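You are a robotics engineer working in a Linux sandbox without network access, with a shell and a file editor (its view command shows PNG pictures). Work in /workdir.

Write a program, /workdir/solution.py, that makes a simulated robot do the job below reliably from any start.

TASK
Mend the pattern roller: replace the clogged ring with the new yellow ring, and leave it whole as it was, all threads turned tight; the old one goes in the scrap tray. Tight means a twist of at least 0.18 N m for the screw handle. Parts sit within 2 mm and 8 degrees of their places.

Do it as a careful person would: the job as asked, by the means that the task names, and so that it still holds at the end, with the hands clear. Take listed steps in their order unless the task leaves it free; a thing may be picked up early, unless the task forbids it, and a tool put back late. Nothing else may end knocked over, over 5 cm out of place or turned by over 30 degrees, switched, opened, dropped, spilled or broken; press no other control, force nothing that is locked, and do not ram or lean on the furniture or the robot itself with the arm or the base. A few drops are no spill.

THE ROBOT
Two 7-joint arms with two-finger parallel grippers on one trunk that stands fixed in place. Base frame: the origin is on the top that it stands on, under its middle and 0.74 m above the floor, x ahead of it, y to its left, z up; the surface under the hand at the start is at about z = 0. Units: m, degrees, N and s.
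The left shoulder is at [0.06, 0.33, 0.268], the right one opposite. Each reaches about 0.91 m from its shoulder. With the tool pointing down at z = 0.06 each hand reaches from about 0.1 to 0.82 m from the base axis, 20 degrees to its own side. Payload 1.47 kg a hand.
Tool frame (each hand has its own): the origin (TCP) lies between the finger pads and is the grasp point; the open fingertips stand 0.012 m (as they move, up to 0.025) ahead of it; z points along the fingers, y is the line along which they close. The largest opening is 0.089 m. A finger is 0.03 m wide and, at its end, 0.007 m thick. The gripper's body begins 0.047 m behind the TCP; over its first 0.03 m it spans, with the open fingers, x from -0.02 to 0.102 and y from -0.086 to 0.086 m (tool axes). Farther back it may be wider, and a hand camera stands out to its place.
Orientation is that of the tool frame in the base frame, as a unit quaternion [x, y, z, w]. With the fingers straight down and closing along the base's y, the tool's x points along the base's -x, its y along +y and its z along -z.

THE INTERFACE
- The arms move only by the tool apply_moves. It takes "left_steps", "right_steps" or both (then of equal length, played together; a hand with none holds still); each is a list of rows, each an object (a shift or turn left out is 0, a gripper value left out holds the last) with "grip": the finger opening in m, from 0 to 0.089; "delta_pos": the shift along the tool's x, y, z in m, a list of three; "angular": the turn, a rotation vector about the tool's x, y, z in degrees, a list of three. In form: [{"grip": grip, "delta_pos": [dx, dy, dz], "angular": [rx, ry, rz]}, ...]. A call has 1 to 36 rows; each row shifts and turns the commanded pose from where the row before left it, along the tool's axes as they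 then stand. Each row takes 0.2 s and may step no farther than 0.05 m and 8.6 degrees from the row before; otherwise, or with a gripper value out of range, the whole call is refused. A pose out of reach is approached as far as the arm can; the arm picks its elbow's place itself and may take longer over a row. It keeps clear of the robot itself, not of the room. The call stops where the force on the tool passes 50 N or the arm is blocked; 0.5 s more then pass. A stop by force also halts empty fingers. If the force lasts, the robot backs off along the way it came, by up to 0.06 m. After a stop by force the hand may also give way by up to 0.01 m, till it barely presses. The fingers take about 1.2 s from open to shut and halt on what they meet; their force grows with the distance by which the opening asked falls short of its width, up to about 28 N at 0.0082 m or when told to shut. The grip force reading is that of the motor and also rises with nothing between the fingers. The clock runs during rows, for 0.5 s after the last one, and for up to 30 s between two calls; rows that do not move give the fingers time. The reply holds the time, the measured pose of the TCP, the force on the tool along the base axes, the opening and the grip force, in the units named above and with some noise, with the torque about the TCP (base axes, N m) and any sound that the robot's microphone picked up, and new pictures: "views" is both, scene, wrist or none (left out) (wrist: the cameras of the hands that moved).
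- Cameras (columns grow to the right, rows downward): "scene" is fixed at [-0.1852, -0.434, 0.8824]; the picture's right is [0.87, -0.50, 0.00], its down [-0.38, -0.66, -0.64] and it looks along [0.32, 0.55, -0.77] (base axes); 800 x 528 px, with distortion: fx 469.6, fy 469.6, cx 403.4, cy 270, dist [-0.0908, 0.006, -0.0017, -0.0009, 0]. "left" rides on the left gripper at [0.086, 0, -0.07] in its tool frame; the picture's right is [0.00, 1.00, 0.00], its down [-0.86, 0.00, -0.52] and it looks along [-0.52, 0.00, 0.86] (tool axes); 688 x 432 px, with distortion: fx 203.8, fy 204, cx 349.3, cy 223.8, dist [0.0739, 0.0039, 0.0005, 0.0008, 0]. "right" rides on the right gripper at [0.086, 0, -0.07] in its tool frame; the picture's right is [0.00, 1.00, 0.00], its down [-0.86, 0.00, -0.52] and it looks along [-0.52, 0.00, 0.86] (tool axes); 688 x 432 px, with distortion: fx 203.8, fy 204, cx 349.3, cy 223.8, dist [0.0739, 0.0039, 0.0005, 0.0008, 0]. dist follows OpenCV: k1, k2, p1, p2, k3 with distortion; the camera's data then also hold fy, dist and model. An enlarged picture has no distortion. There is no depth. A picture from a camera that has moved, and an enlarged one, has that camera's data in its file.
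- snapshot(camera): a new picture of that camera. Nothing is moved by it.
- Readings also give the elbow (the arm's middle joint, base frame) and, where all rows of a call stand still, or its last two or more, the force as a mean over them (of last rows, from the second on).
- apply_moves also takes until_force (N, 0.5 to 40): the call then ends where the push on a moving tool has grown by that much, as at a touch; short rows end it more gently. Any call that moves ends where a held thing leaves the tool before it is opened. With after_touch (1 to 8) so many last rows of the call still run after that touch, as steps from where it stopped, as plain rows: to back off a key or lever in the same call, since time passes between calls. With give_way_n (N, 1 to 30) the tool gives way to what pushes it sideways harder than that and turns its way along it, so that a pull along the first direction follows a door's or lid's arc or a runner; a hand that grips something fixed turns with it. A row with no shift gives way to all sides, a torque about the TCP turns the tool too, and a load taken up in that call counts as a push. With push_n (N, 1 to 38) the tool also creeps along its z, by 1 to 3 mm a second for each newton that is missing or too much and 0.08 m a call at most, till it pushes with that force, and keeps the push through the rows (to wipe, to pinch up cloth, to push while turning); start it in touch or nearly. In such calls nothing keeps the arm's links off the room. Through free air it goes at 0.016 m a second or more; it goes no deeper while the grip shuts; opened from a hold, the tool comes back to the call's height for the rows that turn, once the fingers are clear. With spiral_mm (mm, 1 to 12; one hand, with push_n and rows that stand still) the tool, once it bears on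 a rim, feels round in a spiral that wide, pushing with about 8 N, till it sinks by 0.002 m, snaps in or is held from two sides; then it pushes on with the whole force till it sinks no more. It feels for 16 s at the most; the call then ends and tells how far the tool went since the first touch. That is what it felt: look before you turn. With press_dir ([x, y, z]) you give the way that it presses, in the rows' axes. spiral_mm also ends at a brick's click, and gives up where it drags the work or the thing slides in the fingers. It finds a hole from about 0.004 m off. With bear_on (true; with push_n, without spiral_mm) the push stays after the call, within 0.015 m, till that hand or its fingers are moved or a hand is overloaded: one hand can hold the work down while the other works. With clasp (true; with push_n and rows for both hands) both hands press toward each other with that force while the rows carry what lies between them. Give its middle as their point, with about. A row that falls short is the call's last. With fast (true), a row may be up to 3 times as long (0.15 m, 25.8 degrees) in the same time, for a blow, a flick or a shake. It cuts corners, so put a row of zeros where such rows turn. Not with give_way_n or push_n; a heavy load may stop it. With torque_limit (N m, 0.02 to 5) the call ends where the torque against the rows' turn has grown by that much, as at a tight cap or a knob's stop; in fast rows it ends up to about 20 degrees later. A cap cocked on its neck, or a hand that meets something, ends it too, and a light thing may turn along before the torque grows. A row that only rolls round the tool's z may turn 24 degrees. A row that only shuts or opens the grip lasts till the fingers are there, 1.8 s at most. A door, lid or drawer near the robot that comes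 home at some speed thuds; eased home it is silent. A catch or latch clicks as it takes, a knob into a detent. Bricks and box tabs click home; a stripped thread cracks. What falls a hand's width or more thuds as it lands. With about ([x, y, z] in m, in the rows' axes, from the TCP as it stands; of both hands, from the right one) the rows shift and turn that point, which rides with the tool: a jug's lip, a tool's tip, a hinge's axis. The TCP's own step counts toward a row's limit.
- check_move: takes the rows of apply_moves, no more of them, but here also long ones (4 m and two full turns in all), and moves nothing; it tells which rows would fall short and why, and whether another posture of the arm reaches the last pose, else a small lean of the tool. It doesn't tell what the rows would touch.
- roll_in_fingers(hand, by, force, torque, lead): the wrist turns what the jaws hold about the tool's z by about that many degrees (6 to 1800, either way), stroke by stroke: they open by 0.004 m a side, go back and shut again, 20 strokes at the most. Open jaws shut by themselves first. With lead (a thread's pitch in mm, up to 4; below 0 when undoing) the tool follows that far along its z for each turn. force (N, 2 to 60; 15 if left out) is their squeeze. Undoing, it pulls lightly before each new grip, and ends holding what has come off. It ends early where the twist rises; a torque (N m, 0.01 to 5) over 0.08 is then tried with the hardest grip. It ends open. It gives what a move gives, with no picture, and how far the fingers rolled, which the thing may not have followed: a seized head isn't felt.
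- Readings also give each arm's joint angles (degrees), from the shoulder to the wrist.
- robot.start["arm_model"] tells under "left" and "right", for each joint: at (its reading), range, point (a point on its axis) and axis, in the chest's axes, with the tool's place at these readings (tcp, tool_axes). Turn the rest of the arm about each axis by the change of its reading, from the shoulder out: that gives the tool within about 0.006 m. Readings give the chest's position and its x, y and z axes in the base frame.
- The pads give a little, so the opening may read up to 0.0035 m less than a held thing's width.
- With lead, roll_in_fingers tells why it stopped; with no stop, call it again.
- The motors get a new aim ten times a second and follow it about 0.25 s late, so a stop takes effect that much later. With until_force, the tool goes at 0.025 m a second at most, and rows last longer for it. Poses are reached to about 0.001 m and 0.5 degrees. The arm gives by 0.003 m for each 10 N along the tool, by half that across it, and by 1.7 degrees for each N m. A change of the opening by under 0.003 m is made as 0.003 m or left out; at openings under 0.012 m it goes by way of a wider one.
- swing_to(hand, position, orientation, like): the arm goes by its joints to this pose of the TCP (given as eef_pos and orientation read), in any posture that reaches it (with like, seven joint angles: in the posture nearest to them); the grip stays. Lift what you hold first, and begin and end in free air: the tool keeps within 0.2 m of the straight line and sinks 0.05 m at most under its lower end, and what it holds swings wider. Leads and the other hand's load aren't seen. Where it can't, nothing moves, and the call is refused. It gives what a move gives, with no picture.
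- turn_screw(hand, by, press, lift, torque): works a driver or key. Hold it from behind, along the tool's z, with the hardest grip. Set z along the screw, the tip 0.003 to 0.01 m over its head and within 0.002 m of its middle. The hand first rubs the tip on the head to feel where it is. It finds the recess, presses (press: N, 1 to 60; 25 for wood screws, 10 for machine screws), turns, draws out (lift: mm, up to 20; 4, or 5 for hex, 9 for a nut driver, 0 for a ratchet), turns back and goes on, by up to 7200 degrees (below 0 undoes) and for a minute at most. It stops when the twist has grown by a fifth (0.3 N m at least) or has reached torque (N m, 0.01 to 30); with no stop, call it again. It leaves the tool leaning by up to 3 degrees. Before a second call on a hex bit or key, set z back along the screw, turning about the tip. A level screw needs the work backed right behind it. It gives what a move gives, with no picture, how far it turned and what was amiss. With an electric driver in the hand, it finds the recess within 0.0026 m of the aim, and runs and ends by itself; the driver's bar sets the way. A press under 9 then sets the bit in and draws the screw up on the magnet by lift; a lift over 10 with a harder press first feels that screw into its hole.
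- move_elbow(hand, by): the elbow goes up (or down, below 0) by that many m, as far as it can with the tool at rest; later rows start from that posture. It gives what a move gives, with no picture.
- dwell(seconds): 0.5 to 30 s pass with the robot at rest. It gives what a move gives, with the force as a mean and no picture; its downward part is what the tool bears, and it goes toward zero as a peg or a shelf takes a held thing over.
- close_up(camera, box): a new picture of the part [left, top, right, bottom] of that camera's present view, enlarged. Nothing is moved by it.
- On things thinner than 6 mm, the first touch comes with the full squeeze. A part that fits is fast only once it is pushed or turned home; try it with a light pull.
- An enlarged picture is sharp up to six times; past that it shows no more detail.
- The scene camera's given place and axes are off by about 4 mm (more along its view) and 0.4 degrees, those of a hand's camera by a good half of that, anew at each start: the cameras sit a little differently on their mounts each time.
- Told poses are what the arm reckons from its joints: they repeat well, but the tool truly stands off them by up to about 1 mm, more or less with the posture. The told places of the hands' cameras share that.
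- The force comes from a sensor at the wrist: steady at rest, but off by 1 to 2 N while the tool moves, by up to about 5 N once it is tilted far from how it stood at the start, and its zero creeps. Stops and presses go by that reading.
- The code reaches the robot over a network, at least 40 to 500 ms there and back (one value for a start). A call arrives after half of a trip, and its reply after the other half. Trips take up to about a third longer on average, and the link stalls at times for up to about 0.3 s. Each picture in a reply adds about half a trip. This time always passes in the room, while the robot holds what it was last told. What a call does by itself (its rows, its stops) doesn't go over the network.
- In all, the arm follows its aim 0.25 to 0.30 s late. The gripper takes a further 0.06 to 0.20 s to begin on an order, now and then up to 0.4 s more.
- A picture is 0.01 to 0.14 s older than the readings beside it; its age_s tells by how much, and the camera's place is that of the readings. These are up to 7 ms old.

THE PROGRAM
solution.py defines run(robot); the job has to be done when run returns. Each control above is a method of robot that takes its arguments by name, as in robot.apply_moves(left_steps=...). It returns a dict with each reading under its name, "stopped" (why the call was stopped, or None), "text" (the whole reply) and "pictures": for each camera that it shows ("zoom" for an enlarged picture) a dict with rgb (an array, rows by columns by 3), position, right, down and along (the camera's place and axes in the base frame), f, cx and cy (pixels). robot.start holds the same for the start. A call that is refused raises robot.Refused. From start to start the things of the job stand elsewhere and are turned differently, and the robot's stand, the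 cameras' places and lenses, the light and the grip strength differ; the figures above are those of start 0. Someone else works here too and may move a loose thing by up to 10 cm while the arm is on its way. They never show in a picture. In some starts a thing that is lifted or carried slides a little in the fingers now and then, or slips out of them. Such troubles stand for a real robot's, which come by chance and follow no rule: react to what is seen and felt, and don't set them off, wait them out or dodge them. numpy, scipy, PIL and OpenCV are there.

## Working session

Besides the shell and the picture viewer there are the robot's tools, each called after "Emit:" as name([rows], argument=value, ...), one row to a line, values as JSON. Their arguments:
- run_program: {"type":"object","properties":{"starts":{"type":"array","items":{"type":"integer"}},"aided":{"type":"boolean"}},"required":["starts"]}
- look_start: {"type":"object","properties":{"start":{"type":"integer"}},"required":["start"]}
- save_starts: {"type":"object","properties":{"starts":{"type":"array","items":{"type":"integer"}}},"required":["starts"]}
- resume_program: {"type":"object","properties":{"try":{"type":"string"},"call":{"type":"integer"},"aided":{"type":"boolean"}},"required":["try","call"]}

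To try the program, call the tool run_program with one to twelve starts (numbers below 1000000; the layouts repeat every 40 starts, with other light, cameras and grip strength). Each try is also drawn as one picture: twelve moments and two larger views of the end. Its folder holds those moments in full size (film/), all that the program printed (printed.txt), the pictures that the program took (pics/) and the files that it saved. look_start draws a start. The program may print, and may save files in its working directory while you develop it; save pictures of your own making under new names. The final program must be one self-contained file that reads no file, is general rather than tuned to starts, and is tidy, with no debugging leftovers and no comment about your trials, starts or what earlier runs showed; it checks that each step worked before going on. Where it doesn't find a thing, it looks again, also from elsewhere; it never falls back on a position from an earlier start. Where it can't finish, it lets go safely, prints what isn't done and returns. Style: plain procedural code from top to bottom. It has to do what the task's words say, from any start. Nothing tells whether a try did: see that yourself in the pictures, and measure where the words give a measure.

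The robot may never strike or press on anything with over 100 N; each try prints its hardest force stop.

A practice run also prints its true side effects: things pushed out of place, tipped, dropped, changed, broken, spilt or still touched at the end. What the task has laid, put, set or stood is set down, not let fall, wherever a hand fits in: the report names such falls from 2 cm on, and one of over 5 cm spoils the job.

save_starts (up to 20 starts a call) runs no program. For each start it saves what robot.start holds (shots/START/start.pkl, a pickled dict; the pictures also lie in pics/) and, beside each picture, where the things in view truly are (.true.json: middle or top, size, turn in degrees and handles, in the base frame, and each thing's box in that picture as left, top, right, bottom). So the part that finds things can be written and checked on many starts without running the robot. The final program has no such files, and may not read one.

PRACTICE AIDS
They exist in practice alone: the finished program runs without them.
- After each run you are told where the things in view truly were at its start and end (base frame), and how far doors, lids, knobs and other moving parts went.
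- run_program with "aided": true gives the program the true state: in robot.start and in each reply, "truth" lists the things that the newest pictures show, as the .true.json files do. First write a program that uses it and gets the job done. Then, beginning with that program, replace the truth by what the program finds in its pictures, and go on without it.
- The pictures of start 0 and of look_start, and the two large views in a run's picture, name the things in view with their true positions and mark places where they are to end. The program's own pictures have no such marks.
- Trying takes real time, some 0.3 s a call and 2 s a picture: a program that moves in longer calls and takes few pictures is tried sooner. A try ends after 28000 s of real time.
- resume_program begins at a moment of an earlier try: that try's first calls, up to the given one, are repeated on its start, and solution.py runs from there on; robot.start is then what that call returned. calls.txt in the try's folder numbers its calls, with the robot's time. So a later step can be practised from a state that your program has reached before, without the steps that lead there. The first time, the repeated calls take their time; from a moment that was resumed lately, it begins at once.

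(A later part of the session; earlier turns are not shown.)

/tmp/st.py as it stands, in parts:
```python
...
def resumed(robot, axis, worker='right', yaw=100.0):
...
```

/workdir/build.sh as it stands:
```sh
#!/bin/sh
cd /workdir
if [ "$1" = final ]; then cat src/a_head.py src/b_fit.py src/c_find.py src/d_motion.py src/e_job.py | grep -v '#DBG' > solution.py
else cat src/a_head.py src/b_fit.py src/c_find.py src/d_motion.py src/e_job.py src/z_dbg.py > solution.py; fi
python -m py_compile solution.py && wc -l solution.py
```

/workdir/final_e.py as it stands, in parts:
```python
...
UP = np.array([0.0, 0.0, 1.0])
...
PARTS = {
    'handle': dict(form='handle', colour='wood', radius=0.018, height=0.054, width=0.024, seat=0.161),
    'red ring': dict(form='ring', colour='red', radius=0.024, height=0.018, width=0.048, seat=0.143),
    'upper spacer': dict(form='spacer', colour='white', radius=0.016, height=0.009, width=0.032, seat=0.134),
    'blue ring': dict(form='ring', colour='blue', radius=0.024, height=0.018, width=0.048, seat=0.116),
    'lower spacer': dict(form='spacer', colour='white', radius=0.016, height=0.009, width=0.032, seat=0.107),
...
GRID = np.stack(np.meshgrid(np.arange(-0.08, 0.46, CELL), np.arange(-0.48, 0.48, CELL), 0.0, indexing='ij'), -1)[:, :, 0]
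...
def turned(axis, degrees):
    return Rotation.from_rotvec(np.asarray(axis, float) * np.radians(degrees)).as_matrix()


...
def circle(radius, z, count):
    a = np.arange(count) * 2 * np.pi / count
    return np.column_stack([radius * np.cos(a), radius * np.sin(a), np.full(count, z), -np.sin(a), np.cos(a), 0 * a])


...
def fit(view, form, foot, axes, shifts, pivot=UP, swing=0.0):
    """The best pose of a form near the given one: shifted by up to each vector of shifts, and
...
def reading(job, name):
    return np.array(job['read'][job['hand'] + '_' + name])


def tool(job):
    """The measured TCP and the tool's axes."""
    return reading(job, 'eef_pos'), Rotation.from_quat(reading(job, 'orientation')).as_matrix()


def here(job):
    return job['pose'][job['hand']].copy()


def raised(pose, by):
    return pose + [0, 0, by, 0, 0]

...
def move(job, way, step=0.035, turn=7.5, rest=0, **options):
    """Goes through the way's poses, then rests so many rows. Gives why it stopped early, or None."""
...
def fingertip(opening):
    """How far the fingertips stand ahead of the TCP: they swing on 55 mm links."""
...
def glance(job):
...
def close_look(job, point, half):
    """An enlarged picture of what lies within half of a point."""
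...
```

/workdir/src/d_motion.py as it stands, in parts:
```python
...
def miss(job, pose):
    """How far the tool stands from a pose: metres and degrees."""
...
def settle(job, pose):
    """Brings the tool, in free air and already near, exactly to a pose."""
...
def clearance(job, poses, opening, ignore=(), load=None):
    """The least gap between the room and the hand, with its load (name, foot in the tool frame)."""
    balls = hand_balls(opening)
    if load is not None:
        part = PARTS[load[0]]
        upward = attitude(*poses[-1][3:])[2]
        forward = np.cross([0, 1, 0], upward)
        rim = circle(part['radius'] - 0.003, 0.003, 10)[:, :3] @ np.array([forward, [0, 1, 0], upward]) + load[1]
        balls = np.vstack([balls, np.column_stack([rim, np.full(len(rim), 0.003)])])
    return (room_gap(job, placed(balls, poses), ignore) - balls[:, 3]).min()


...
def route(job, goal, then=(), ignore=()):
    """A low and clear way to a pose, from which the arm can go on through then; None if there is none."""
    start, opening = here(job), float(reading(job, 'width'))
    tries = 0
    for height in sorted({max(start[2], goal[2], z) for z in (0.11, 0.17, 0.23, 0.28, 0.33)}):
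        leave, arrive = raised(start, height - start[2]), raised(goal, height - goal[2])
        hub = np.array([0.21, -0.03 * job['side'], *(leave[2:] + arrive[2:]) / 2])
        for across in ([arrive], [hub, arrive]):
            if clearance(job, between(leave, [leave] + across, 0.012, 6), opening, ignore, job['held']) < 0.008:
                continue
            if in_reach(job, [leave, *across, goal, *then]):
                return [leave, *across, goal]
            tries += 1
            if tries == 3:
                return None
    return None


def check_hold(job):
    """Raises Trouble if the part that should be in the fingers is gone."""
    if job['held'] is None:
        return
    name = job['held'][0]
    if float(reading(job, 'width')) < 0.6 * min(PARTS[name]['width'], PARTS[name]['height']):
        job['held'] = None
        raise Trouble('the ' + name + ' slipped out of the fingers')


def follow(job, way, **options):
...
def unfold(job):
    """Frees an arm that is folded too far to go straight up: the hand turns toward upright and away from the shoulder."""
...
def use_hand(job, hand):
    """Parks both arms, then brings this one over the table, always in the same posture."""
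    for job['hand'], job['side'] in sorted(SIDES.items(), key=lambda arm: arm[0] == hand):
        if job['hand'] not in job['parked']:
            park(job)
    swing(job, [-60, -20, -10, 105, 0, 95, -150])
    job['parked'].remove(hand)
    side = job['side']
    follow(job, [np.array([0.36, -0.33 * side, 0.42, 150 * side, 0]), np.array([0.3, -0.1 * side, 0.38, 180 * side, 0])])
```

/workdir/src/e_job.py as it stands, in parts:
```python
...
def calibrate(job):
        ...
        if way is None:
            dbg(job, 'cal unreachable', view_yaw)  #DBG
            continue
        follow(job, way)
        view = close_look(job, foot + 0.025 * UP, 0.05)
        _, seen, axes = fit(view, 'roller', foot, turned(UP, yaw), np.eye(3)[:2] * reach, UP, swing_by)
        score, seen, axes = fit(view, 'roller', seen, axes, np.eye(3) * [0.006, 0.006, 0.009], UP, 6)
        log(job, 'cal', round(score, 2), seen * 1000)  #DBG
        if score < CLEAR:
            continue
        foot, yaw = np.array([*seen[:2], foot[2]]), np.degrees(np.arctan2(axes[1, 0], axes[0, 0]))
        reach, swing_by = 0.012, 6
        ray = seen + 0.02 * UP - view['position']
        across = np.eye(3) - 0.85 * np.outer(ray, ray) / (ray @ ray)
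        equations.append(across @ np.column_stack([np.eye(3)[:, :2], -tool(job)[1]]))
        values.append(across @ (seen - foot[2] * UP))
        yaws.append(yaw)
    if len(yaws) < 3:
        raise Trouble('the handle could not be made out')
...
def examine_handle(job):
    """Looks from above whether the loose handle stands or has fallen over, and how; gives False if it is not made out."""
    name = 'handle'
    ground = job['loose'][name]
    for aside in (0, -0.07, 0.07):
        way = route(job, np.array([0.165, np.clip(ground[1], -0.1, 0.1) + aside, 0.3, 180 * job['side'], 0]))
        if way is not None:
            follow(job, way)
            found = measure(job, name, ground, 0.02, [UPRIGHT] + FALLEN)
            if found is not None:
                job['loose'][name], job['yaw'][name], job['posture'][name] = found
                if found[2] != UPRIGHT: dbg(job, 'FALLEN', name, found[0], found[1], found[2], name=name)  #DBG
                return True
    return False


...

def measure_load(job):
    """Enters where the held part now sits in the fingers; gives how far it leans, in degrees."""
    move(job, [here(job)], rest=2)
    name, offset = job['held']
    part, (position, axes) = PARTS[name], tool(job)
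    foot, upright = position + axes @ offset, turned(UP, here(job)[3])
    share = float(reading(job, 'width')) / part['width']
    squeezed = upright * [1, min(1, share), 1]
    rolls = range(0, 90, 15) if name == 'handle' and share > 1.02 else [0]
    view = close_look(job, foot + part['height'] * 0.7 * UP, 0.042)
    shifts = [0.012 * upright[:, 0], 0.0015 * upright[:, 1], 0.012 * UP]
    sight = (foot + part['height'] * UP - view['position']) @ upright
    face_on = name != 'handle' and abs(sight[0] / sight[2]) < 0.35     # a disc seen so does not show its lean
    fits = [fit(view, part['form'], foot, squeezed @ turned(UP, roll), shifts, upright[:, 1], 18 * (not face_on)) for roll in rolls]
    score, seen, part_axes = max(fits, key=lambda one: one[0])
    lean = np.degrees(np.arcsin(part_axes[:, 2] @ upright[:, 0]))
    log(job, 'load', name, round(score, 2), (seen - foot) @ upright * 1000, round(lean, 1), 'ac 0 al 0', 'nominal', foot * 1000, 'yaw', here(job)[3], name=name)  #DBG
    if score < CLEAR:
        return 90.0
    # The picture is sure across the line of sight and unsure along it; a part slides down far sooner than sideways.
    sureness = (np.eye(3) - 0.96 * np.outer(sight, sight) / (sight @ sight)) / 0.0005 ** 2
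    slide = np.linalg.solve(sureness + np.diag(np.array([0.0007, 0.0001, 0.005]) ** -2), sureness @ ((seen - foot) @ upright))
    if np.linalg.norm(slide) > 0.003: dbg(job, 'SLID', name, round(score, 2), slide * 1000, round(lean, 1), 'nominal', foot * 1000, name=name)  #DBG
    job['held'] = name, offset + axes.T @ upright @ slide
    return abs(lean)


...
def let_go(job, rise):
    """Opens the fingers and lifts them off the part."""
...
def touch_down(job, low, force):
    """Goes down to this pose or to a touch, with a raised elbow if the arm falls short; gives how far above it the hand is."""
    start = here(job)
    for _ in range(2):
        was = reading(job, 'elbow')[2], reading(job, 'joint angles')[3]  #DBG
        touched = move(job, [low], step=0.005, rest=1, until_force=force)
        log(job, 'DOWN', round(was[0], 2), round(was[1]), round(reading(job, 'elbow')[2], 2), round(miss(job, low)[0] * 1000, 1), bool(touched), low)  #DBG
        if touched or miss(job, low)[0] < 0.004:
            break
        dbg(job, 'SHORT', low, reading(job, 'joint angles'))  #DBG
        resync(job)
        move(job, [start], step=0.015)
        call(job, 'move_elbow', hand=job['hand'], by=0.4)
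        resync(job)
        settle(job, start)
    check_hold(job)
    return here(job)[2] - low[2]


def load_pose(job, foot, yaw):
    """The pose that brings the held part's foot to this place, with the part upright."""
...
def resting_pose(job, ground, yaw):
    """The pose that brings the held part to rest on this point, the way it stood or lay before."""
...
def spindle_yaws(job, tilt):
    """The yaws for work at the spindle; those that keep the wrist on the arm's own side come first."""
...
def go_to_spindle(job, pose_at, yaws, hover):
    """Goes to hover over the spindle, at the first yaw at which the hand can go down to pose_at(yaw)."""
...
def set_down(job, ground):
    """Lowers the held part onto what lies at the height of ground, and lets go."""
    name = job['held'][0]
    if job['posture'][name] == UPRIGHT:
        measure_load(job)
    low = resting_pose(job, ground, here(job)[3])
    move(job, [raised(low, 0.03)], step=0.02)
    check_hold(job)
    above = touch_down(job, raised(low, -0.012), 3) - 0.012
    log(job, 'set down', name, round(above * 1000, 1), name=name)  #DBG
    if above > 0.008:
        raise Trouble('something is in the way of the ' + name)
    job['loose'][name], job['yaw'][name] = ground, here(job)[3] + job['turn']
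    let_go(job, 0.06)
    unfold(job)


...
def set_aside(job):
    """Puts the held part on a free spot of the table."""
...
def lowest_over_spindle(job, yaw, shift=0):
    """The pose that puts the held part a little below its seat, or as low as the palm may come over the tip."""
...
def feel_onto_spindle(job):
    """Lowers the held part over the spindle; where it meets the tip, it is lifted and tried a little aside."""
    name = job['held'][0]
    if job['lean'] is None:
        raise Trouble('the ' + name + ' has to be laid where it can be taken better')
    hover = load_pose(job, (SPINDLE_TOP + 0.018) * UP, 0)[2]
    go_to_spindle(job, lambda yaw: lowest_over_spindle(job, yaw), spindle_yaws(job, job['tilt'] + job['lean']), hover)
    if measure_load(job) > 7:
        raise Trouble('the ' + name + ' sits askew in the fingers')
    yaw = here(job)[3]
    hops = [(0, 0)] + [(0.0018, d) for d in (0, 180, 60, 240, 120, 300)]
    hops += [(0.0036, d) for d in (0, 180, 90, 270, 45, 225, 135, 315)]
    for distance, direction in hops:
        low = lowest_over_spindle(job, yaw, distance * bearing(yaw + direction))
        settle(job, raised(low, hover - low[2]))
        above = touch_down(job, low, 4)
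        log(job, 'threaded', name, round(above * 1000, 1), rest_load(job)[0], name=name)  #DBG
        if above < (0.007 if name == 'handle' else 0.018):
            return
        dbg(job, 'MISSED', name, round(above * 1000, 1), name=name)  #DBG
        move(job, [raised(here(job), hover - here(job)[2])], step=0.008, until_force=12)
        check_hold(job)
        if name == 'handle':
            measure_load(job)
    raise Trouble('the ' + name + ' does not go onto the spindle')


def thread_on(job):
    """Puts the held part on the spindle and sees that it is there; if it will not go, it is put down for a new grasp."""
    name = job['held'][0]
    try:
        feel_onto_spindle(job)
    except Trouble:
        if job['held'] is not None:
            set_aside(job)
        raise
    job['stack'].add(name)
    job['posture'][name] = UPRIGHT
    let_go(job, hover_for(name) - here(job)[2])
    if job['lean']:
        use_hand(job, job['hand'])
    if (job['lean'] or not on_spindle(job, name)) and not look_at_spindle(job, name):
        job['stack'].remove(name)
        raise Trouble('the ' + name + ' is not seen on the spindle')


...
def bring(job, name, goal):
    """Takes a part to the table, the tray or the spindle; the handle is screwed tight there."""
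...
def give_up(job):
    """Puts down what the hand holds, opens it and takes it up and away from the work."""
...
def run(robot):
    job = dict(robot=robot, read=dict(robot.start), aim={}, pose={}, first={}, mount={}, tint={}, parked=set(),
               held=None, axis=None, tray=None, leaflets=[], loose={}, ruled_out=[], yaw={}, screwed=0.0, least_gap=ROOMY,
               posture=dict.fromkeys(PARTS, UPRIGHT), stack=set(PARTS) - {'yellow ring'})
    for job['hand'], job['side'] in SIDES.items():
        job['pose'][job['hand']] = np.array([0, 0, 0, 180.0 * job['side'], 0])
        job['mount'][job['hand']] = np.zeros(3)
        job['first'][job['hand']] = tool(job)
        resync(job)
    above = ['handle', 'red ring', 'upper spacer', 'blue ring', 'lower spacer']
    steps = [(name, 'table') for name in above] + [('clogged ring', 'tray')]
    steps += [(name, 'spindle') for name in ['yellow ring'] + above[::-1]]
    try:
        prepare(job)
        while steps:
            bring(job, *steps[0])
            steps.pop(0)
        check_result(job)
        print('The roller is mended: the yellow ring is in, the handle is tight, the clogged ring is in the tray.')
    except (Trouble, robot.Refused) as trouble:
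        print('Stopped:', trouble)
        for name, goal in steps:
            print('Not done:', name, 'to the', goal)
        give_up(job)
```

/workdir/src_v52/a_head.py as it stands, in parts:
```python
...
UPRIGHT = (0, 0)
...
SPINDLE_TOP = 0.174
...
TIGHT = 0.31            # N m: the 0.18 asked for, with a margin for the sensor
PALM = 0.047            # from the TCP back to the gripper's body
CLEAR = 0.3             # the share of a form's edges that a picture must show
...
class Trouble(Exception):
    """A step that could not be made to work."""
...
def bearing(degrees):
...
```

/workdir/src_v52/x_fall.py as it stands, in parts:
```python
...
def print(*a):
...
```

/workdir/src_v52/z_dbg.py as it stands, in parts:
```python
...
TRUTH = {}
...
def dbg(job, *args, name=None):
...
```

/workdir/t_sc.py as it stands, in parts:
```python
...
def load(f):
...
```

View /tmp/m.png

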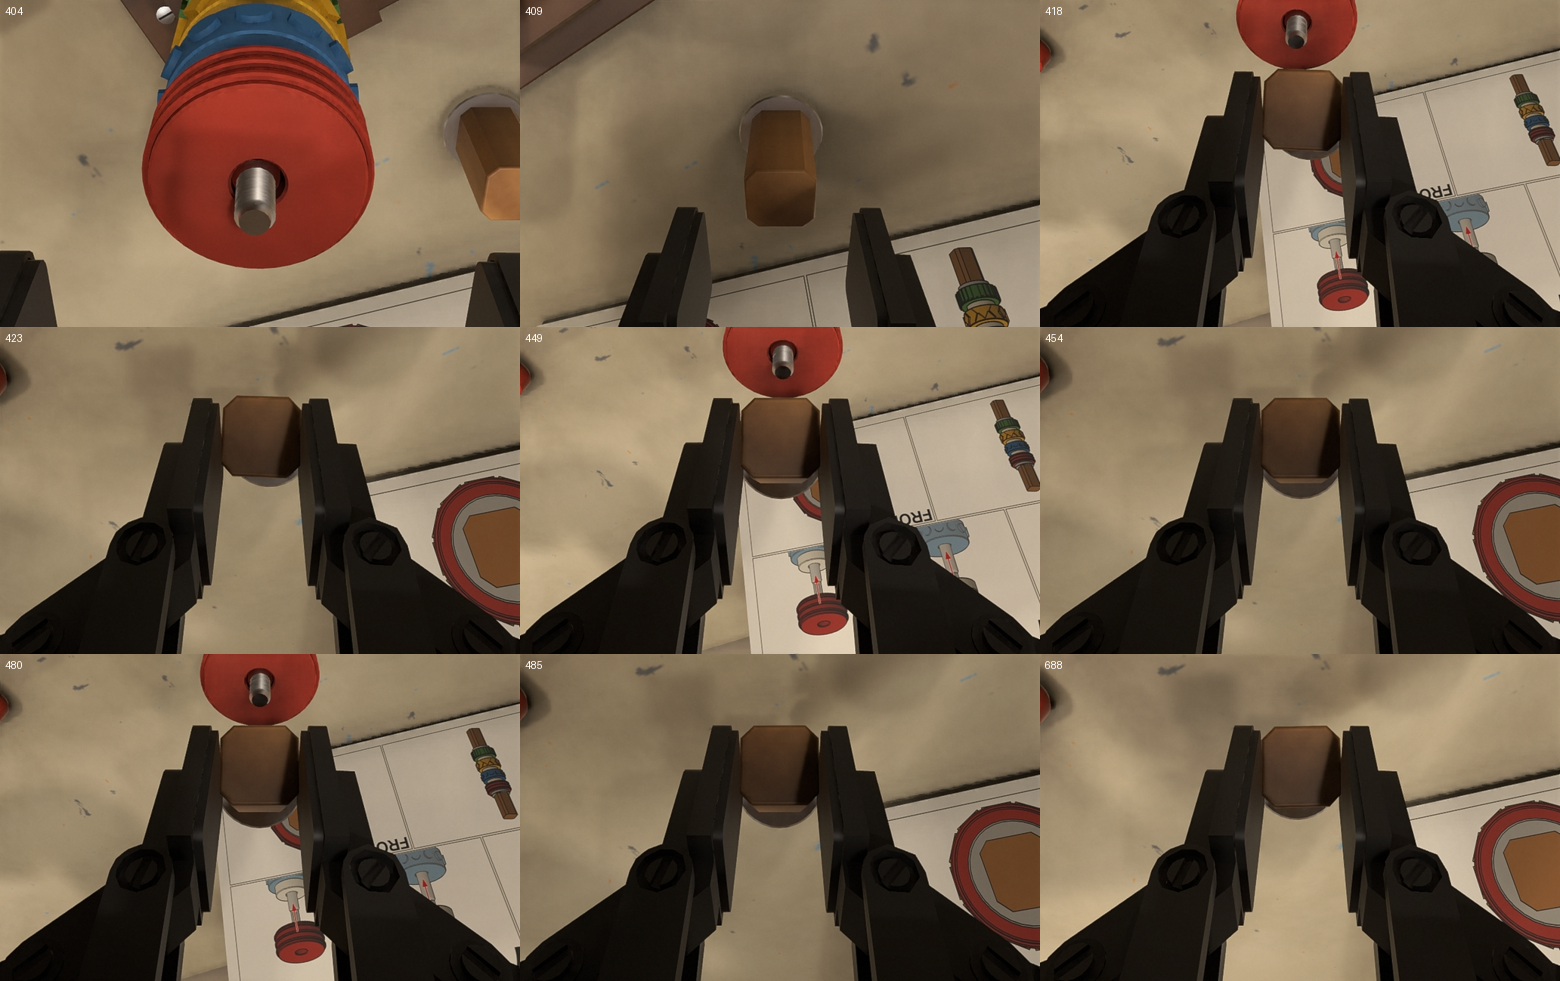

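```bash
cd /workdir && sed -n 80,200p src/a_head.py; cat src/b_fit.py; cat runs/057_start121/pics/418_zoom.json | head -c 900
```

```text
# ---------------------------------------------------------------- fitting shapes to pictures

def project(view, points):
    """Pixels of points of the base frame, with the lens's distortion."""
    d = np.asarray(points, float) - view['position']
    depth = np.maximum(d @ view['along'], 1e-3)
    x, y = np.clip(d @ view['right'] / depth, -4, 4), np.clip(d @ view['down'] / depth, -4, 4)
    k1, k2, p1, p2 = view.get('dist', np.zeros(5))[:4]
    r2 = x * x + y * y
    gain = 1 + k1 * r2 + k2 * r2 * r2
    u = x * gain + 2 * p1 * x * y + p2 * (r2 + 2 * x * x)
    v = y * gain + 2 * p2 * x * y + p1 * (r2 + 2 * y * y)
    return np.stack([view['cx'] + view['f'] * u, view['cy'] + view.get('fy', view['f']) * v], -1)


def sample(image, pixels):
    """The image's values at pixels (an array ending in an axis of two); zero outside."""
    flat = pixels.reshape(-1, 2).astype(np.float32)
    padded = np.pad(flat, ((0, -len(flat) % 1024), (0, 0))).reshape(-1, 1024, 2)
    values = cv2.remap(image, padded, None, cv2.INTER_LINEAR)
    return values.reshape(-1, *image.shape[2:])[:len(flat)].reshape(pixels.shape[:-1] + image.shape[2:])


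def thin_edges(view):
    """One-pixel edges as doubled-angle vectors, of nearly one length for faint and strong ones."""
    if 'edges' not in view:
        image = cv2.GaussianBlur(np.log(view['rgb'].astype(np.float32) + 12), (0, 0), 1.3)
        gx, gy = (cv2.Sobel(image, cv2.CV_32F, *d, scale=1 / 8) for d in ((1, 0), (0, 1)))
        a, b = (gx * gx - gy * gy).sum(-1), 2 * (gx * gy).sum(-1)
        size, angle = np.hypot(a, b) ** 0.5, np.arctan2(b, a) / 2
        grid = np.dstack(np.meshgrid(np.arange(size.shape[1]), np.arange(size.shape[0])))
        step = np.dstack([np.cos(angle), np.sin(angle)])
        ridge = (size >= sample(size, grid + step)) & (size > sample(size, grid - step))
        floor = max(3 * np.median(size), 0.012)
        weight = ridge * size ** 2 / (size ** 2 + floor ** 2)
        view['edges'] = np.dstack([weight * np.cos(2 * angle), weight * np.sin(2 * angle)]).astype(np.float32)
    return view['edges']


def circle(radius, z, count):
    a = np.arange(count) * 2 * np.pi / count
    return np.column_stack([radius * np.cos(a), radius * np.sin(a), np.full(count, z), -np.sin(a), np.cos(a), 0 * a])


def segment(start, end, count):
    start, end = np.array(start, float), np.array(end, float)
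    along = (end - start) / np.linalg.norm(end - start)
    return np.column_stack([start + np.outer((np.arange(count) + 0.5) / count, end - start), np.tile(along, (count, 1))])


def outline(form):
    """Points (from the foot's middle) and directions of a form's sharp edges."""
    if form == 'ring':
        return np.vstack([circle(0.0224, 0.0175, 72), circle(0.0055, 0.0175, 36)])
    if form == 'spacer':
        return np.vstack([circle(0.0159, 0.009, 64), circle(0.0055, 0.009, 32)])
    edges = [circle(0.0174, 0.006, 72), circle(0.0179, 0.0003, 72)]
    if form == 'roller':
        edges.append(circle(0.024, -0.0015, 72))
    for quarter in range(4):
        a, b, c = (turned(UP, 90 * quarter) @ p for p in ([0.0117, -0.008, 0], [0.0117, 0.008, 0], [0.008, 0.0117, 0]))
        for z in (0.0061, 0.0536):
            edges += [segment(a + z * UP, b + z * UP, 10), segment(b + z * UP, c + z * UP, 3)]
        edges += [segment(p + 0.006 * UP, p + 0.053 * UP, 12) for p in (a, b)]
    return np.vstack(edges)


def in_sight(form, points, eye):
    """Which points of a form its own body does not hide from the eye (both in the form's frame)."""
    if form in ('ring', 'spacer'):
        return np.ones(len(points), bool)
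    rays = (eye - points) / np.linalg.norm(eye - points, axis=1, keepdims=True)
    x, y, z = np.moveaxis(points[:, None] + rays[:, None] * np.arange(0.001, 0.07, 0.001)[:, None], -1, 0)
    shaft = (np.maximum(abs(x), abs(y)) < 0.0114) & (abs(x) + abs(y) < 0.0192) & (z > 0) & (z < 0.053)
    collar = (np.hypot(x, y) < 0.0172) & (z > 0) & (z < 0.0056)
    return ~(shaft | collar).any(1)


def agreement(view, field, form, feet, axes):
    """For each foot, the share of the form's visible edges that the picture shows."""
    edges = outline(form)
    edges = edges[in_sight(form, edges[:, :3], (view['position'] - feet.mean(0)) @ axes)]
    points = feet[:, None] + edges[:, :3] @ axes.T
    pixels = project(view, points)
    du, dv = np.moveaxis(project(view, points + 0.0005 * edges[:, 3:] @ axes.T) - pixels, -1, 0)
    found = sample(field, pixels)
    match = (found[..., 0] * (dv * dv - du * du) - found[..., 1] * 2 * du * dv) / (du * du + dv * dv + 1e-9)
    return np.clip(match, -0.2, 1).mean(1)


def fit(view, form, foot, axes, shifts, pivot=UP, swing=0.0):
    """The best pose of a form near the given one: shifted by up to each vector of shifts, and
    turned about pivot through its middle by up to swing degrees. Gives (score, foot, axes)."""
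    shifts = np.array(shifts, float)
    reach = np.linalg.norm(shifts, axis=1)
    middle = UP * outline(form)[:, 2].max() / 2
    scale = view['f'] / ((foot - view['position']) @ view['along'])
    leads = [(0.0, np.asarray(foot, float), axes)]
    for blur, keep in ((0.001, 4), (0.0005, 2), (0.00025, 1), (0.0001, 1)):
        sigma = max(blur * scale, 1.0)
        field = cv2.GaussianBlur(thin_edges(view), (0, 0), sigma) * sigma * 2.5
        step, turn = 1.3 * blur, 3000 * blur
        grid = np.array(list(itertools.product(*(np.arange(-np.ceil(r / step), r / step + 1) for r in reach))))
        grid = grid * step @ (shifts / np.linalg.norm(shifts, axis=1, keepdims=True))
        trials = []
        for _, foot, axes in leads:
            for angle in np.arange(-np.ceil(swing / turn), swing / turn + 0.999) * turn:
                new = turned(pivot, angle) @ axes
                feet = foot + (axes - new) @ middle + grid
                scores = agreement(view, field, form, feet, new)
                trials += [(scores[i], feet[i], new) for i in np.argsort(-scores)[:keep]]
        leads = sorted(trials, key=lambda trial: -trial[0])[:keep]
        reach, swing = np.minimum(reach, 1.2 * step), min(swing, 1.2 * turn)
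    return leads[0]

{"position": [0.0557, 0.1847, 0.3044], "right": [0.5028, 0.8645, -0.0006], "down": [0.7406, -0.4303, 0.5162], "along": [0.446, -0.2599, -0.8565], "f": 571.7, "cx": 350.3, "cy": 38.2, "age_s": 0.087}
```

```bash
cd /workdir && cat > /tmp/t.py <<'EOF'
def real_run(robot):
    job = resumed(robot, (0.13, 0.14), yaw=150)
    job['stack'] = set(PARTS) - {'handle', 'clogged ring'}
    print('pose', here(job), 'width', reading(job, 'width'))
    position, axes = tool(job)
    pads = position + 0.015 * axes[:, 2]
    import time
    for half in (0.07, 0.055):
        view = close_look(job, pads, half)
        upright = turned(UP, here(job)[3])
        t = time.process_time()
        score, foot, part_axes = fit(view, 'handle', pads - 0.035 * UP, upright, [0.035 * upright[:, 0], 0.03 * UP], upright[:, 1], 75)
        print(half, score, foot + part_axes[:, 2] * 0.027, np.degrees(np.arcsin(part_axes[:, 2] @ upright[:, 0])), time.process_time() - t)
        score, foot, part_axes = fit(view, 'handle', foot, part_axes, upright.T * 0.003, upright[:, 1], 3)
        print(half, score, foot + part_axes[:, 2] * 0.027, np.degrees(np.arcsin(part_axes[:, 2] @ upright[:, 0])), time.process_time() - t)
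    print([t for t in TRUTH['now'] if t['name'] == 'screw handle'])
EOF
./mkres.sh 1 /tmp/t.py >/dev/null; echo ok
```

```text
ok
```

Emit:
save_starts(starts=[121,123])

```text
shots/121: start.pkl, pics/000_scene.true.json, pics/000_right.true.json, pics/000_left.true.json
shots/123: start.pkl, pics/000_scene.true.json, pics/000_right.true.json, pics/000_left.true.json
```

```bash
cd /workdir && ./mkres.sh 121 /tmp/t.py
```

```text
1552 solution.py
```

Emit:
resume_program(try="057_start121", call=367, aided=true)

```text
start 121: the program ran to its end; ended at 643 s after 4 calls; force stops 0; side effects: pr handle is still touched; picture: runs/060_start121/film.png
truly, at the start (base frame, m): green ring middle [0.13, 0.14, 0.071], turned -90.0 degrees; spacer middle [0.13, 0.14, 0.084], turned -90.0 degrees; yellow ring middle [0.232, 0.086, 0.009], turned 98.0 degrees; spacer middle [0.13, 0.14, 0.111], turned -90.0 degrees; blue ring middle [0.13, 0.14, 0.125], turned -90.0 degrees; spacer middle [0.13, 0.14, 0.138], turned -90.0 degrees; red ring middle [0.13, 0.14, 0.152], turned -90.0 degrees; screw handle middle [0.13, 0.14, 0.188], turned -90.0 degrees; clogged ring middle [0.13, 0.14, 0.098], turned -90.0 degrees; scrap top [0.08, -0.16, 0.004], turned -90.0 degrees; pattern roller leaflet middle [0.415, 0.185, 0.133], turned -102.0 degrees
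truly, at the end (base frame, m): green ring middle [0.129, 0.14, 0.071], turned -90.0 degrees; spacer middle [0.129, 0.14, 0.085], turned -90.0 degrees; yellow ring middle [0.129, 0.14, 0.098], turned 131.0 degrees; spacer middle [0.129, 0.141, 0.111], turned -89.0 degrees; blue ring middle [0.128, 0.14, 0.125], turned -90.0 degrees; spacer middle [0.128, 0.141, 0.138], turned -77.0 degrees; red ring middle [0.127, 0.14, 0.152], turned -120.0 degrees; screw handle middle [0.146, 0.134, 0.189], turned 61.0 degrees; clogged ring middle [0.082, -0.159, 0.013], turned -32.0 degrees; scrap top [0.08, -0.16, 0.004], turned -90.0 degrees; roller spindle middle [0.129, 0.14, 0.091], turned -90.0 degrees; pattern roller leaflet middle [0.415, 0.185, 0.133], turned -102.0 degrees; scrap tray middle [0.08, -0.16, 0.011], turned -90.0 degrees; oblong tile middle [0.15, 0.77, 0.006], turned -55.0 degrees; round tile middle [0.07, 0.77, 0.006], turned -90.0 degrees; arched tile middle [0.15, 0.7, 0.006], turned -110.0 degrees
pose [  0.13    0.141   0.233 149.731   0.111] width 0.0244
0.07 0.4848350429294104 [0.146 0.131 0.187] 42.74999999999999 3.358763077
0.07 0.4905598574888405 [0.146 0.131 0.186] 42.74999999999999 3.6026522290000003
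0.055 0.48114010235292026 [0.146 0.131 0.185] 40.5 3.534971948
0.055 0.4855274798486769 [0.146 0.131 0.186] 40.5 3.8202192569999998
[{'name': 'screw handle', 'centre': [0.146, 0.134, 0.189], 'size': [0.036, 0.036, 0.054], 'yaw': 61.0, 'tilt': 44, 'foot_top_z': [0.156, 0.223]}]
```

```bash
cd /workdir && cat > /tmp/t.py <<'EOF'
def real_run(robot):
    job = resumed(robot, (0.13, 0.14), yaw=150)
    job['stack'] = set(PARTS) - {'handle', 'clogged ring'}
    def show():
        glance(job)
        print('pose', here(job), 'width', reading(job, 'width'), [(t['centre'], t['tilt']) for t in TRUTH['now'] if t['name'] == 'screw handle'])
    show()
    move(job, [raised(here(job), 0.233 - here(job)[2])], rest=2)
    show()
    move(job, [np.array([0.17, 0.11, 0.233, 150, 0])], rest=2)
    show()
EOF
./mkres.sh 121 /tmp/t.py
```

```text
1552 solution.py
```

Emit:
resume_program(try="057_start121", call=364, aided=true)

```text
start 121: the program ran to its end; ended at 640 s after 8 calls; force stops 0; side effects: pr handle is still touched; picture: runs/061_start121/film.png
truly, at the start (base frame, m): green ring middle [0.13, 0.14, 0.071], turned -90.0 degrees; spacer middle [0.13, 0.14, 0.084], turned -90.0 degrees; yellow ring middle [0.232, 0.086, 0.009], turned 98.0 degrees; spacer middle [0.13, 0.14, 0.111], turned -90.0 degrees; blue ring middle [0.13, 0.14, 0.125], turned -90.0 degrees; spacer middle [0.13, 0.14, 0.138], turned -90.0 degrees; red ring middle [0.13, 0.14, 0.152], turned -90.0 degrees; screw handle middle [0.13, 0.14, 0.188], turned -90.0 degrees; clogged ring middle [0.13, 0.14, 0.098], turned -90.0 degrees; scrap top [0.08, -0.16, 0.004], turned -90.0 degrees; pattern roller leaflet middle [0.415, 0.185, 0.133], turned -102.0 degrees
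truly, at the end (base frame, m): green ring middle [0.13, 0.14, 0.071], turned -88.0 degrees; spacer middle [0.13, 0.14, 0.084], turned -88.0 degrees; yellow ring middle [0.13, 0.14, 0.098], turned 133.0 degrees; spacer middle [0.13, 0.14, 0.111], turned -88.0 degrees; blue ring middle [0.13, 0.14, 0.125], turned -88.0 degrees; spacer middle [0.13, 0.141, 0.138], turned -74.0 degrees; red ring middle [0.13, 0.14, 0.152], turned -88.0 degrees; screw handle middle [0.174, 0.108, 0.182], turned 60.0 degrees; clogged ring middle [0.082, -0.159, 0.013], turned -32.0 degrees; scrap top [0.08, -0.16, 0.004], turned -90.0 degrees; roller spindle middle [0.13, 0.14, 0.091], turned -88.0 degrees; pattern roller leaflet middle [0.415, 0.185, 0.133], turned -102.0 degrees; scrap tray middle [0.08, -0.16, 0.011], turned -90.0 degrees; oblong tile middle [0.15, 0.77, 0.006], turned -55.0 degrees; round tile middle [0.07, 0.77, 0.006], turned -90.0 degrees; arched tile middle [0.15, 0.7, 0.006], turned -110.0 degrees
pose [  0.241   0.184   0.082 149.62    0.   ] width 0.0241 [([0.241, 0.184, 0.067], 0)]
pose [  0.241   0.184   0.233 149.62    0.   ] width 0.0241 [([0.244, 0.181, 0.183], 10)]
pose [  0.17    0.11    0.233 150.      0.   ] width 0.0241 [([0.174, 0.108, 0.182], 10)]
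```

```bash
cd /workdir && cp -r src src_v57 && python3 - <<'EOF'
def sub(p, old, new):
    s=open(p).read()
    assert s.count(old)==1, (p, old, s.count(old))
    open(p,'w').write(s.replace(old,new))
A,D,E='src/a_head.py','src/d_motion.py','src/e_job.py'
sub(A,"""PALM = 0.047 ""","""SAG = 0.036             # how far the handle may slide down in the fingers and still hang there
PALM = 0.047 """)
sub(D,"""        rim = circle(part['radius'] - 0.003, 0.003, 10)[:, :3] @ np.array([forward, [0, 1, 0], upward]) + load[1]
""","""        rim = circle(part['radius'] - 0.003, 0.003 - SAG * (load[0] == 'handle'), 10)[:, :3]
        rim = rim @ np.array([forward, [0, 1, 0], upward]) + load[1]
""")
sub(D,"""    start, opening = here(job), float(reading(job, 'width'))
    tries = 0
""","""    if any((abs(pose - barred) < [0.006, 0.006, 0.02, 8, 8]).all() for pose in then for barred in job['barred']):
        return None
    start, opening, tries = here(job), float(reading(job, 'width')), 0
""")
sub(D,"""    job['parked'].remove(hand)
""","""    job['parked'].remove(hand)
    job['barred'].clear()
""")
sub(E,'''def measure_load(job):
    """Enters where the held part now sits in the fingers; gives how far it leans, in degrees."""
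''','''def measure_hanging(job):
    """Enters where a handle hangs that has slid far in the fingers and, if it leans much, the tilt that sets it upright."""
    (position, axes), upright = tool(job), turned(UP, here(job)[3])
    pads = position + 0.015 * axes[:, 2]
    view = close_look(job, pads, 0.07)
    score, foot, part_axes = fit(view, 'handle', pads - 0.035 * UP, upright, [0.035 * upright[:, 0], 0.03 * UP], upright[:, 1], 75)
    lean = np.degrees(np.arcsin(part_axes[:, 2] @ upright[:, 0]))
    dbg(job, 'HANGING', round(score, 2), foot + 0.027 * part_axes[:, 2], round(lean), name='handle')  #DBG
    if score >= CLEAR:
        job['held'] = 'handle', axes.T @ (foot - position)
        job['tilt'] += lean * (abs(lean) > 15)


def measure_load(job):
    """Enters where the held part now sits in the fingers; gives whether it sits upright and near where it was."""
''')
sub(E,'''    if score < CLEAR:
        return 90.0
''','''    if score < CLEAR or abs(lean) > 7:
        if name == 'handle' and job['posture'][name] == UPRIGHT:
            measure_hanging(job)
        return False
''')
sub(E,'''    return abs(lean)
''','''    return True
''')
sub(E,'''        if touched or miss(job, low)[0] < 0.004:
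            break
''','''        if touched or miss(job, low)[0] < 0.004:
            check_hold(job)
            return here(job)[2] - low[2]
''')
sub(E,'''        settle(job, start)
    check_hold(job)
    return here(job)[2] - low[2]
''','''        settle(job, start)
    job['barred'].append(low)
    raise Trouble('the arm does not reach down there')
''')
sub(E,'''    name = job['held'][0]
    if job['posture'][name] == UPRIGHT:
        measure_load(job)
    low = resting_pose(job, ground, here(job)[3])
    move(job, [raised(low, 0.03)], step=0.02)
''','''    name, tilt = job['held'][0], job['tilt']
    sits_well = job['posture'][name] == UPRIGHT and measure_load(job)
    if job['tilt'] != tilt:
        raise Trouble('the ' + name + ' has turned in the fingers')
    low = resting_pose(job, ground, here(job)[3])
    move(job, [raised(low, 0.03 if sits_well else 0.06)], step=0.02)
''')
sub(E,'''    if above > 0.008:
        raise Trouble('something is in the way of the ' + name)
    job['loose'][name], job['yaw'][name] = ground, here(job)[3] + job['turn']
    let_go(job, 0.06)
    unfold(job)
''','''    if above > 0.008 and sits_well:
        job['barred'].append(low)
        raise Trouble('something is in the way of the ' + name)
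    job['loose'][name], job['yaw'][name] = ground, here(job)[3] + job['turn']
    let_go(job, 0.06)
    unfold(job)
    if above > 0.008:
        del job['loose'][name]
        raise Trouble('the ' + name + ' came down askew')
''')
sub(E,'''    hover = load_pose(job, (SPINDLE_TOP + 0.018) * UP, 0)[2]
    go_to_spindle(job, lambda yaw: lowest_over_spindle(job, yaw), spindle_yaws(job, job['tilt'] + job['lean']), hover)
    if measure_load(job) > 7:
        raise Trouble('the ' + name + ' sits askew in the fingers')
''','''    over_tip = (SPINDLE_TOP + 0.018) * UP
    hover = load_pose(job, over_tip, 0)[2] + SAG * (name == 'handle' and not job['lean'])
    go_to_spindle(job, lambda yaw: lowest_over_spindle(job, yaw), spindle_yaws(job, job['tilt'] + job['lean']), hover)
''')
sub(E,'''    for distance, direction in hops:
        low = lowest_over_spindle(job, yaw, distance * bearing(yaw + direction))
''','''    for distance, direction in hops:
        if (name == 'handle' or not distance) and not measure_load(job):
            raise Trouble('the ' + name + ' sits askew in the fingers')
        low, hover = lowest_over_spindle(job, yaw, distance * bearing(yaw + direction)), load_pose(job, over_tip, 0)[2]
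''')
sub(E,'''        check_hold(job)
        if name == 'handle':
            measure_load(job)
''','''        check_hold(job)
''')
sub(E,"""parked=set(),
""","""parked=set(), barred=[],
""")
EOF
sed -i "s/ruled_out=\[\],\$/ruled_out=[], barred=[],/" mkres.sh; grep -n barred mkres.sh; diff -r src_v57 src | head -150
```

```text
14:    job = dict(robot=robot, read=dict(RD), aim={}, pose={}, first={}, mount={}, tint={}, parked=set(SIDES) - {worker}, ruled_out=[], barred=[],
diff -r src_v57/a_head.py src/a_head.py
34a35
> SAG = 0.036             # how far the handle may slide down in the fingers and still hang there
diff -r src_v57/d_motion.py src/d_motion.py
206c206,207
<         rim = circle(part['radius'] - 0.003, 0.003, 10)[:, :3] @ np.array([forward, [0, 1, 0], upward]) + load[1]
---
>         rim = circle(part['radius'] - 0.003, 0.003 - SAG * (load[0] == 'handle'), 10)[:, :3]
>         rim = rim @ np.array([forward, [0, 1, 0], upward]) + load[1]
218,219c219,221
<     start, opening = here(job), float(reading(job, 'width'))
<     tries = 0
---
>     if any((abs(pose - barred) < [0.006, 0.006, 0.02, 8, 8]).all() for pose in then for barred in job['barred']):
>         return None
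>     start, opening, tries = here(job), float(reading(job, 'width')), 0
338a341
>     job['barred'].clear()
diff -r src_v57/e_job.py src/e_job.py
214a215,227
> def measure_hanging(job):
>     """Enters where a handle hangs that has slid far in the fingers and, if it leans much, the tilt that sets it upright."""
>     (position, axes), upright = tool(job), turned(UP, here(job)[3])
>     pads = position + 0.015 * axes[:, 2]
>     view = close_look(job, pads, 0.07)
>     score, foot, part_axes = fit(view, 'handle', pads - 0.035 * UP, upright, [0.035 * upright[:, 0], 0.03 * UP], upright[:, 1], 75)
>     lean = np.degrees(np.arcsin(part_axes[:, 2] @ upright[:, 0]))
>     dbg(job, 'HANGING', round(score, 2), foot + 0.027 * part_axes[:, 2], round(lean), name='handle')  #DBG
>     if score >= CLEAR:
>         job['held'] = 'handle', axes.T @ (foot - position)
>         job['tilt'] += lean * (abs(lean) > 15)
> 
> 
216c229
<     """Enters where the held part now sits in the fingers; gives how far it leans, in degrees."""
---
>     """Enters where the held part now sits in the fingers; gives whether it sits upright and near where it was."""
232,233c245,248
<     if score < CLEAR:
<         return 90.0
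---
>     if score < CLEAR or abs(lean) > 7:
>         if name == 'handle' and job['posture'][name] == UPRIGHT:
>             measure_hanging(job)
>         return False
239c254
<     return abs(lean)
---
>     return True
290c305,306
<             break
---
>             check_hold(job)
>             return here(job)[2] - low[2]
297,298c313,314
<     check_hold(job)
<     return here(job)[2] - low[2]
---
>     job['barred'].append(low)
>     raise Trouble('the arm does not reach down there')
397,399c413,416
<     name = job['held'][0]
<     if job['posture'][name] == UPRIGHT:
<         measure_load(job)
---
>     name, tilt = job['held'][0], job['tilt']
>     sits_well = job['posture'][name] == UPRIGHT and measure_load(job)
>     if job['tilt'] != tilt:
>         raise Trouble('the ' + name + ' has turned in the fingers')
401c418
<     move(job, [raised(low, 0.03)], step=0.02)
---
>     move(job, [raised(low, 0.03 if sits_well else 0.06)], step=0.02)
405c422,423
<     if above > 0.008:
---
>     if above > 0.008 and sits_well:
>         job['barred'].append(low)
409a428,430
>     if above > 0.008:
>         del job['loose'][name]
>         raise Trouble('the ' + name + ' came down askew')
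560c581,582
<     hover = load_pose(job, (SPINDLE_TOP + 0.018) * UP, 0)[2]
---
>     over_tip = (SPINDLE_TOP + 0.018) * UP
>     hover = load_pose(job, over_tip, 0)[2] + SAG * (name == 'handle' and not job['lean'])
562,563d583
<     if measure_load(job) > 7:
<         raise Trouble('the ' + name + ' sits askew in the fingers')
568c588,590
<         low = lowest_over_spindle(job, yaw, distance * bearing(yaw + direction))
---
>         if (name == 'handle' or not distance) and not measure_load(job):
>             raise Trouble('the ' + name + ' sits askew in the fingers')
>         low, hover = lowest_over_spindle(job, yaw, distance * bearing(yaw + direction)), load_pose(job, over_tip, 0)[2]
577,578d598
<         if name == 'handle':
<             measure_load(job)
807c827
<     job = dict(robot=robot, read=dict(robot.start), aim={}, pose={}, first={}, mount={}, tint={}, parked=set(),
---
>     job = dict(robot=robot, read=dict(robot.start), aim={}, pose={}, first={}, mount={}, tint={}, parked=set(), barred=[],
```

```bash
cd /workdir && python3 - <<'EOF'
def sub(p, old, new):
    s=open(p).read()
    assert s.count(old)==1, (p, old, s.count(old))
    open(p,'w').write(s.replace(old,new))
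E='src/e_job.py'
sub(E,'''    if job['held'] is not None:
        try:
            set_aside(job)
        except (Trouble, job['robot'].Refused):
            move(job, [raised(here(job), 0.02 - here(job)[2])], step=0.005, until_force=3)
''','''    if job['held'] is not None:
        try:
            set_aside(job)
        except (Trouble, job['robot'].Refused) as trouble:
            print('While putting down what was held:', trouble)
    if job['held'] is not None:
        move(job, [raised(here(job), 0.02 - here(job)[2])], step=0.005, until_force=3)
''')
EOF
cat > /tmp/t.py <<'EOF'
def real_run(robot):
    job = resumed(robot, (0.13, 0.14), yaw=150)
    job['stack'] = set(PARTS) - {'handle', 'clogged ring'}
    job.update(held=('handle', np.array([0, 0, 0.017 + fingertip(0.024)])), tilt=0, lean=0, turn=0, tray=(0.08, -0.16, 90),
               leaflets=[(0.317, 0.206, -12, 0.21)], bare=np.full(GRID.shape[:2], 0.1), loose={'clogged ring': np.array([0.082, -0.159, 0.004])})
    try:
        bring(job, 'handle', 'spindle')
    except Trouble as t:
        print('Stopped', t)
        give_up(job)
EOF
./mkres.sh 121 /tmp/t.py
```

```text
1578 solution.py
```

Emit:
resume_program(try="057_start121", call=364, aided=true)

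```text
start 121: the program ran to its end; ended at 943 s after 169 calls; force stops 0; side effects: none; picture: runs/062_start121/film.png
truly, at the start (base frame, m): green ring middle [0.13, 0.14, 0.071], turned -90.0 degrees; spacer middle [0.13, 0.14, 0.084], turned -90.0 degrees; yellow ring middle [0.232, 0.086, 0.009], turned 98.0 degrees; spacer middle [0.13, 0.14, 0.111], turned -90.0 degrees; blue ring middle [0.13, 0.14, 0.125], turned -90.0 degrees; spacer middle [0.13, 0.14, 0.138], turned -90.0 degrees; red ring middle [0.13, 0.14, 0.152], turned -90.0 degrees; screw handle middle [0.13, 0.14, 0.188], turned -90.0 degrees; clogged ring middle [0.13, 0.14, 0.098], turned -90.0 degrees; scrap top [0.08, -0.16, 0.004], turned -90.0 degrees; pattern roller leaflet middle [0.415, 0.185, 0.133], turned -102.0 degrees
truly, at the end (base frame, m): green ring middle [0.13, 0.14, 0.071], turned -93.0 degrees; spacer middle [0.13, 0.14, 0.084], turned -93.0 degrees; yellow ring middle [0.131, 0.14, 0.098], turned 128.0 degrees; spacer middle [0.13, 0.141, 0.111], turned -93.0 degrees; blue ring middle [0.13, 0.14, 0.125], turned -93.0 degrees; spacer middle [0.13, 0.141, 0.138], turned -80.0 degrees; red ring middle [0.13, 0.14, 0.152], turned -94.0 degrees; screw handle middle [0.13, 0.14, 0.188], turned -174.0 degrees; clogged ring middle [0.082, -0.159, 0.013], turned -32.0 degrees; scrap top [0.08, -0.16, 0.004], turned -90.0 degrees; pattern roller leaflet middle [0.415, 0.185, 0.133], turned -102.0 degrees; oblong tile middle [0.15, 0.77, 0.006], turned -55.0 degrees; round tile middle [0.07, 0.77, 0.006], turned -90.0 degrees; arched tile middle [0.15, 0.7, 0.006], turned -110.0 degrees; jumbo hangtag middle [0.125, 0.92, 0.017], turned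 -90.0 degrees; scrap tray middle [0.08, -0.16, 0.011], turned -90.0 degrees
HANGING 0.56 [0.105 0.155 0.224] 18 | [0.129, 0.141, 0.225] y60.0 t14
HANGING 0.69 [0.183 0.01  0.088] -3 | [0.183, 0.011, 0.09] y60.0 t3
Looking again: the handle sits askew in the fingers
   at 663.8 [  0.172   0.017   0.131 150.002  17.241] None | [0.159, 0.024, 0.027] y60.0 t0
SLID handle 0.58 [-0.142 -0.039 -3.479] 0.9 nominal [129.867 140.206 227.216] | [0.13, 0.142, 0.252] y-120.0 t0
The handle took 6.2 turns and a twist of 0.37 N m.
```

Emit:
resume_program(try="057_start121", call=367, aided=true)

```text
start 121: the program ran to its end; ended at 1019 s after 217 calls; force stops 0; side effects: none; picture: runs/063_start121/film.png
truly, at the start (base frame, m): green ring middle [0.13, 0.14, 0.071], turned -90.0 degrees; spacer middle [0.13, 0.14, 0.084], turned -90.0 degrees; yellow ring middle [0.232, 0.086, 0.009], turned 98.0 degrees; spacer middle [0.13, 0.14, 0.111], turned -90.0 degrees; blue ring middle [0.13, 0.14, 0.125], turned -90.0 degrees; spacer middle [0.13, 0.14, 0.138], turned -90.0 degrees; red ring middle [0.13, 0.14, 0.152], turned -90.0 degrees; screw handle middle [0.13, 0.14, 0.188], turned -90.0 degrees; clogged ring middle [0.13, 0.14, 0.098], turned -90.0 degrees; scrap top [0.08, -0.16, 0.004], turned -90.0 degrees; pattern roller leaflet middle [0.415, 0.185, 0.133], turned -102.0 degrees
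truly, at the end (base frame, m): green ring middle [0.13, 0.14, 0.071], turned -93.0 degrees; spacer middle [0.13, 0.14, 0.084], turned -93.0 degrees; yellow ring middle [0.131, 0.14, 0.098], turned 128.0 degrees; spacer middle [0.13, 0.14, 0.111], turned -93.0 degrees; blue ring middle [0.13, 0.14, 0.125], turned -94.0 degrees; spacer middle [0.13, 0.141, 0.138], turned -82.0 degrees; red ring middle [0.13, 0.141, 0.152], turned -126.0 degrees; screw handle middle [0.13, 0.14, 0.188], turned -80.0 degrees; clogged ring middle [0.082, -0.159, 0.013], turned -32.0 degrees; scrap top [0.08, -0.16, 0.004], turned -90.0 degrees; pattern roller leaflet middle [0.415, 0.185, 0.133], turned -102.0 degrees; oblong tile middle [0.15, 0.77, 0.006], turned -55.0 degrees; round tile middle [0.07, 0.77, 0.006], turned -90.0 degrees; arched tile middle [0.15, 0.7, 0.006], turned -110.0 degrees; jumbo hangtag middle [0.125, 0.92, 0.017], turned -90.0 degrees; scrap tray middle [0.08, -0.16, 0.011], turned -90.0 degrees
HANGING 0.47 [0.147 0.13  0.224] 43 | [0.147, 0.133, 0.226] y61.0 t44
SLID handle 0.45 [ 1.386  0.012 -5.981] -1.5 nominal [161.066  23.592  70.476] | [0.163, 0.024, 0.1] y28.0 t4
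Looking again: the handle sits askew in the fingers
   at 661.1 [  0.171   0.007   0.132 120.291  43.043] None | [0.165, 0.024, 0.027] y29.0 t0
HANGING 0.51 [0.131 0.139 0.223] 3 | [0.13, 0.14, 0.225] y149.0 t2
Looking again: the handle sits askew in the fingers
   at 746.0 [  0.159   0.025   0.132 149.51    0.   ] None | [0.159, 0.025, 0.027] y149.0 t0
The handle took 6.1 turns and a twist of 0.36 N m.
```

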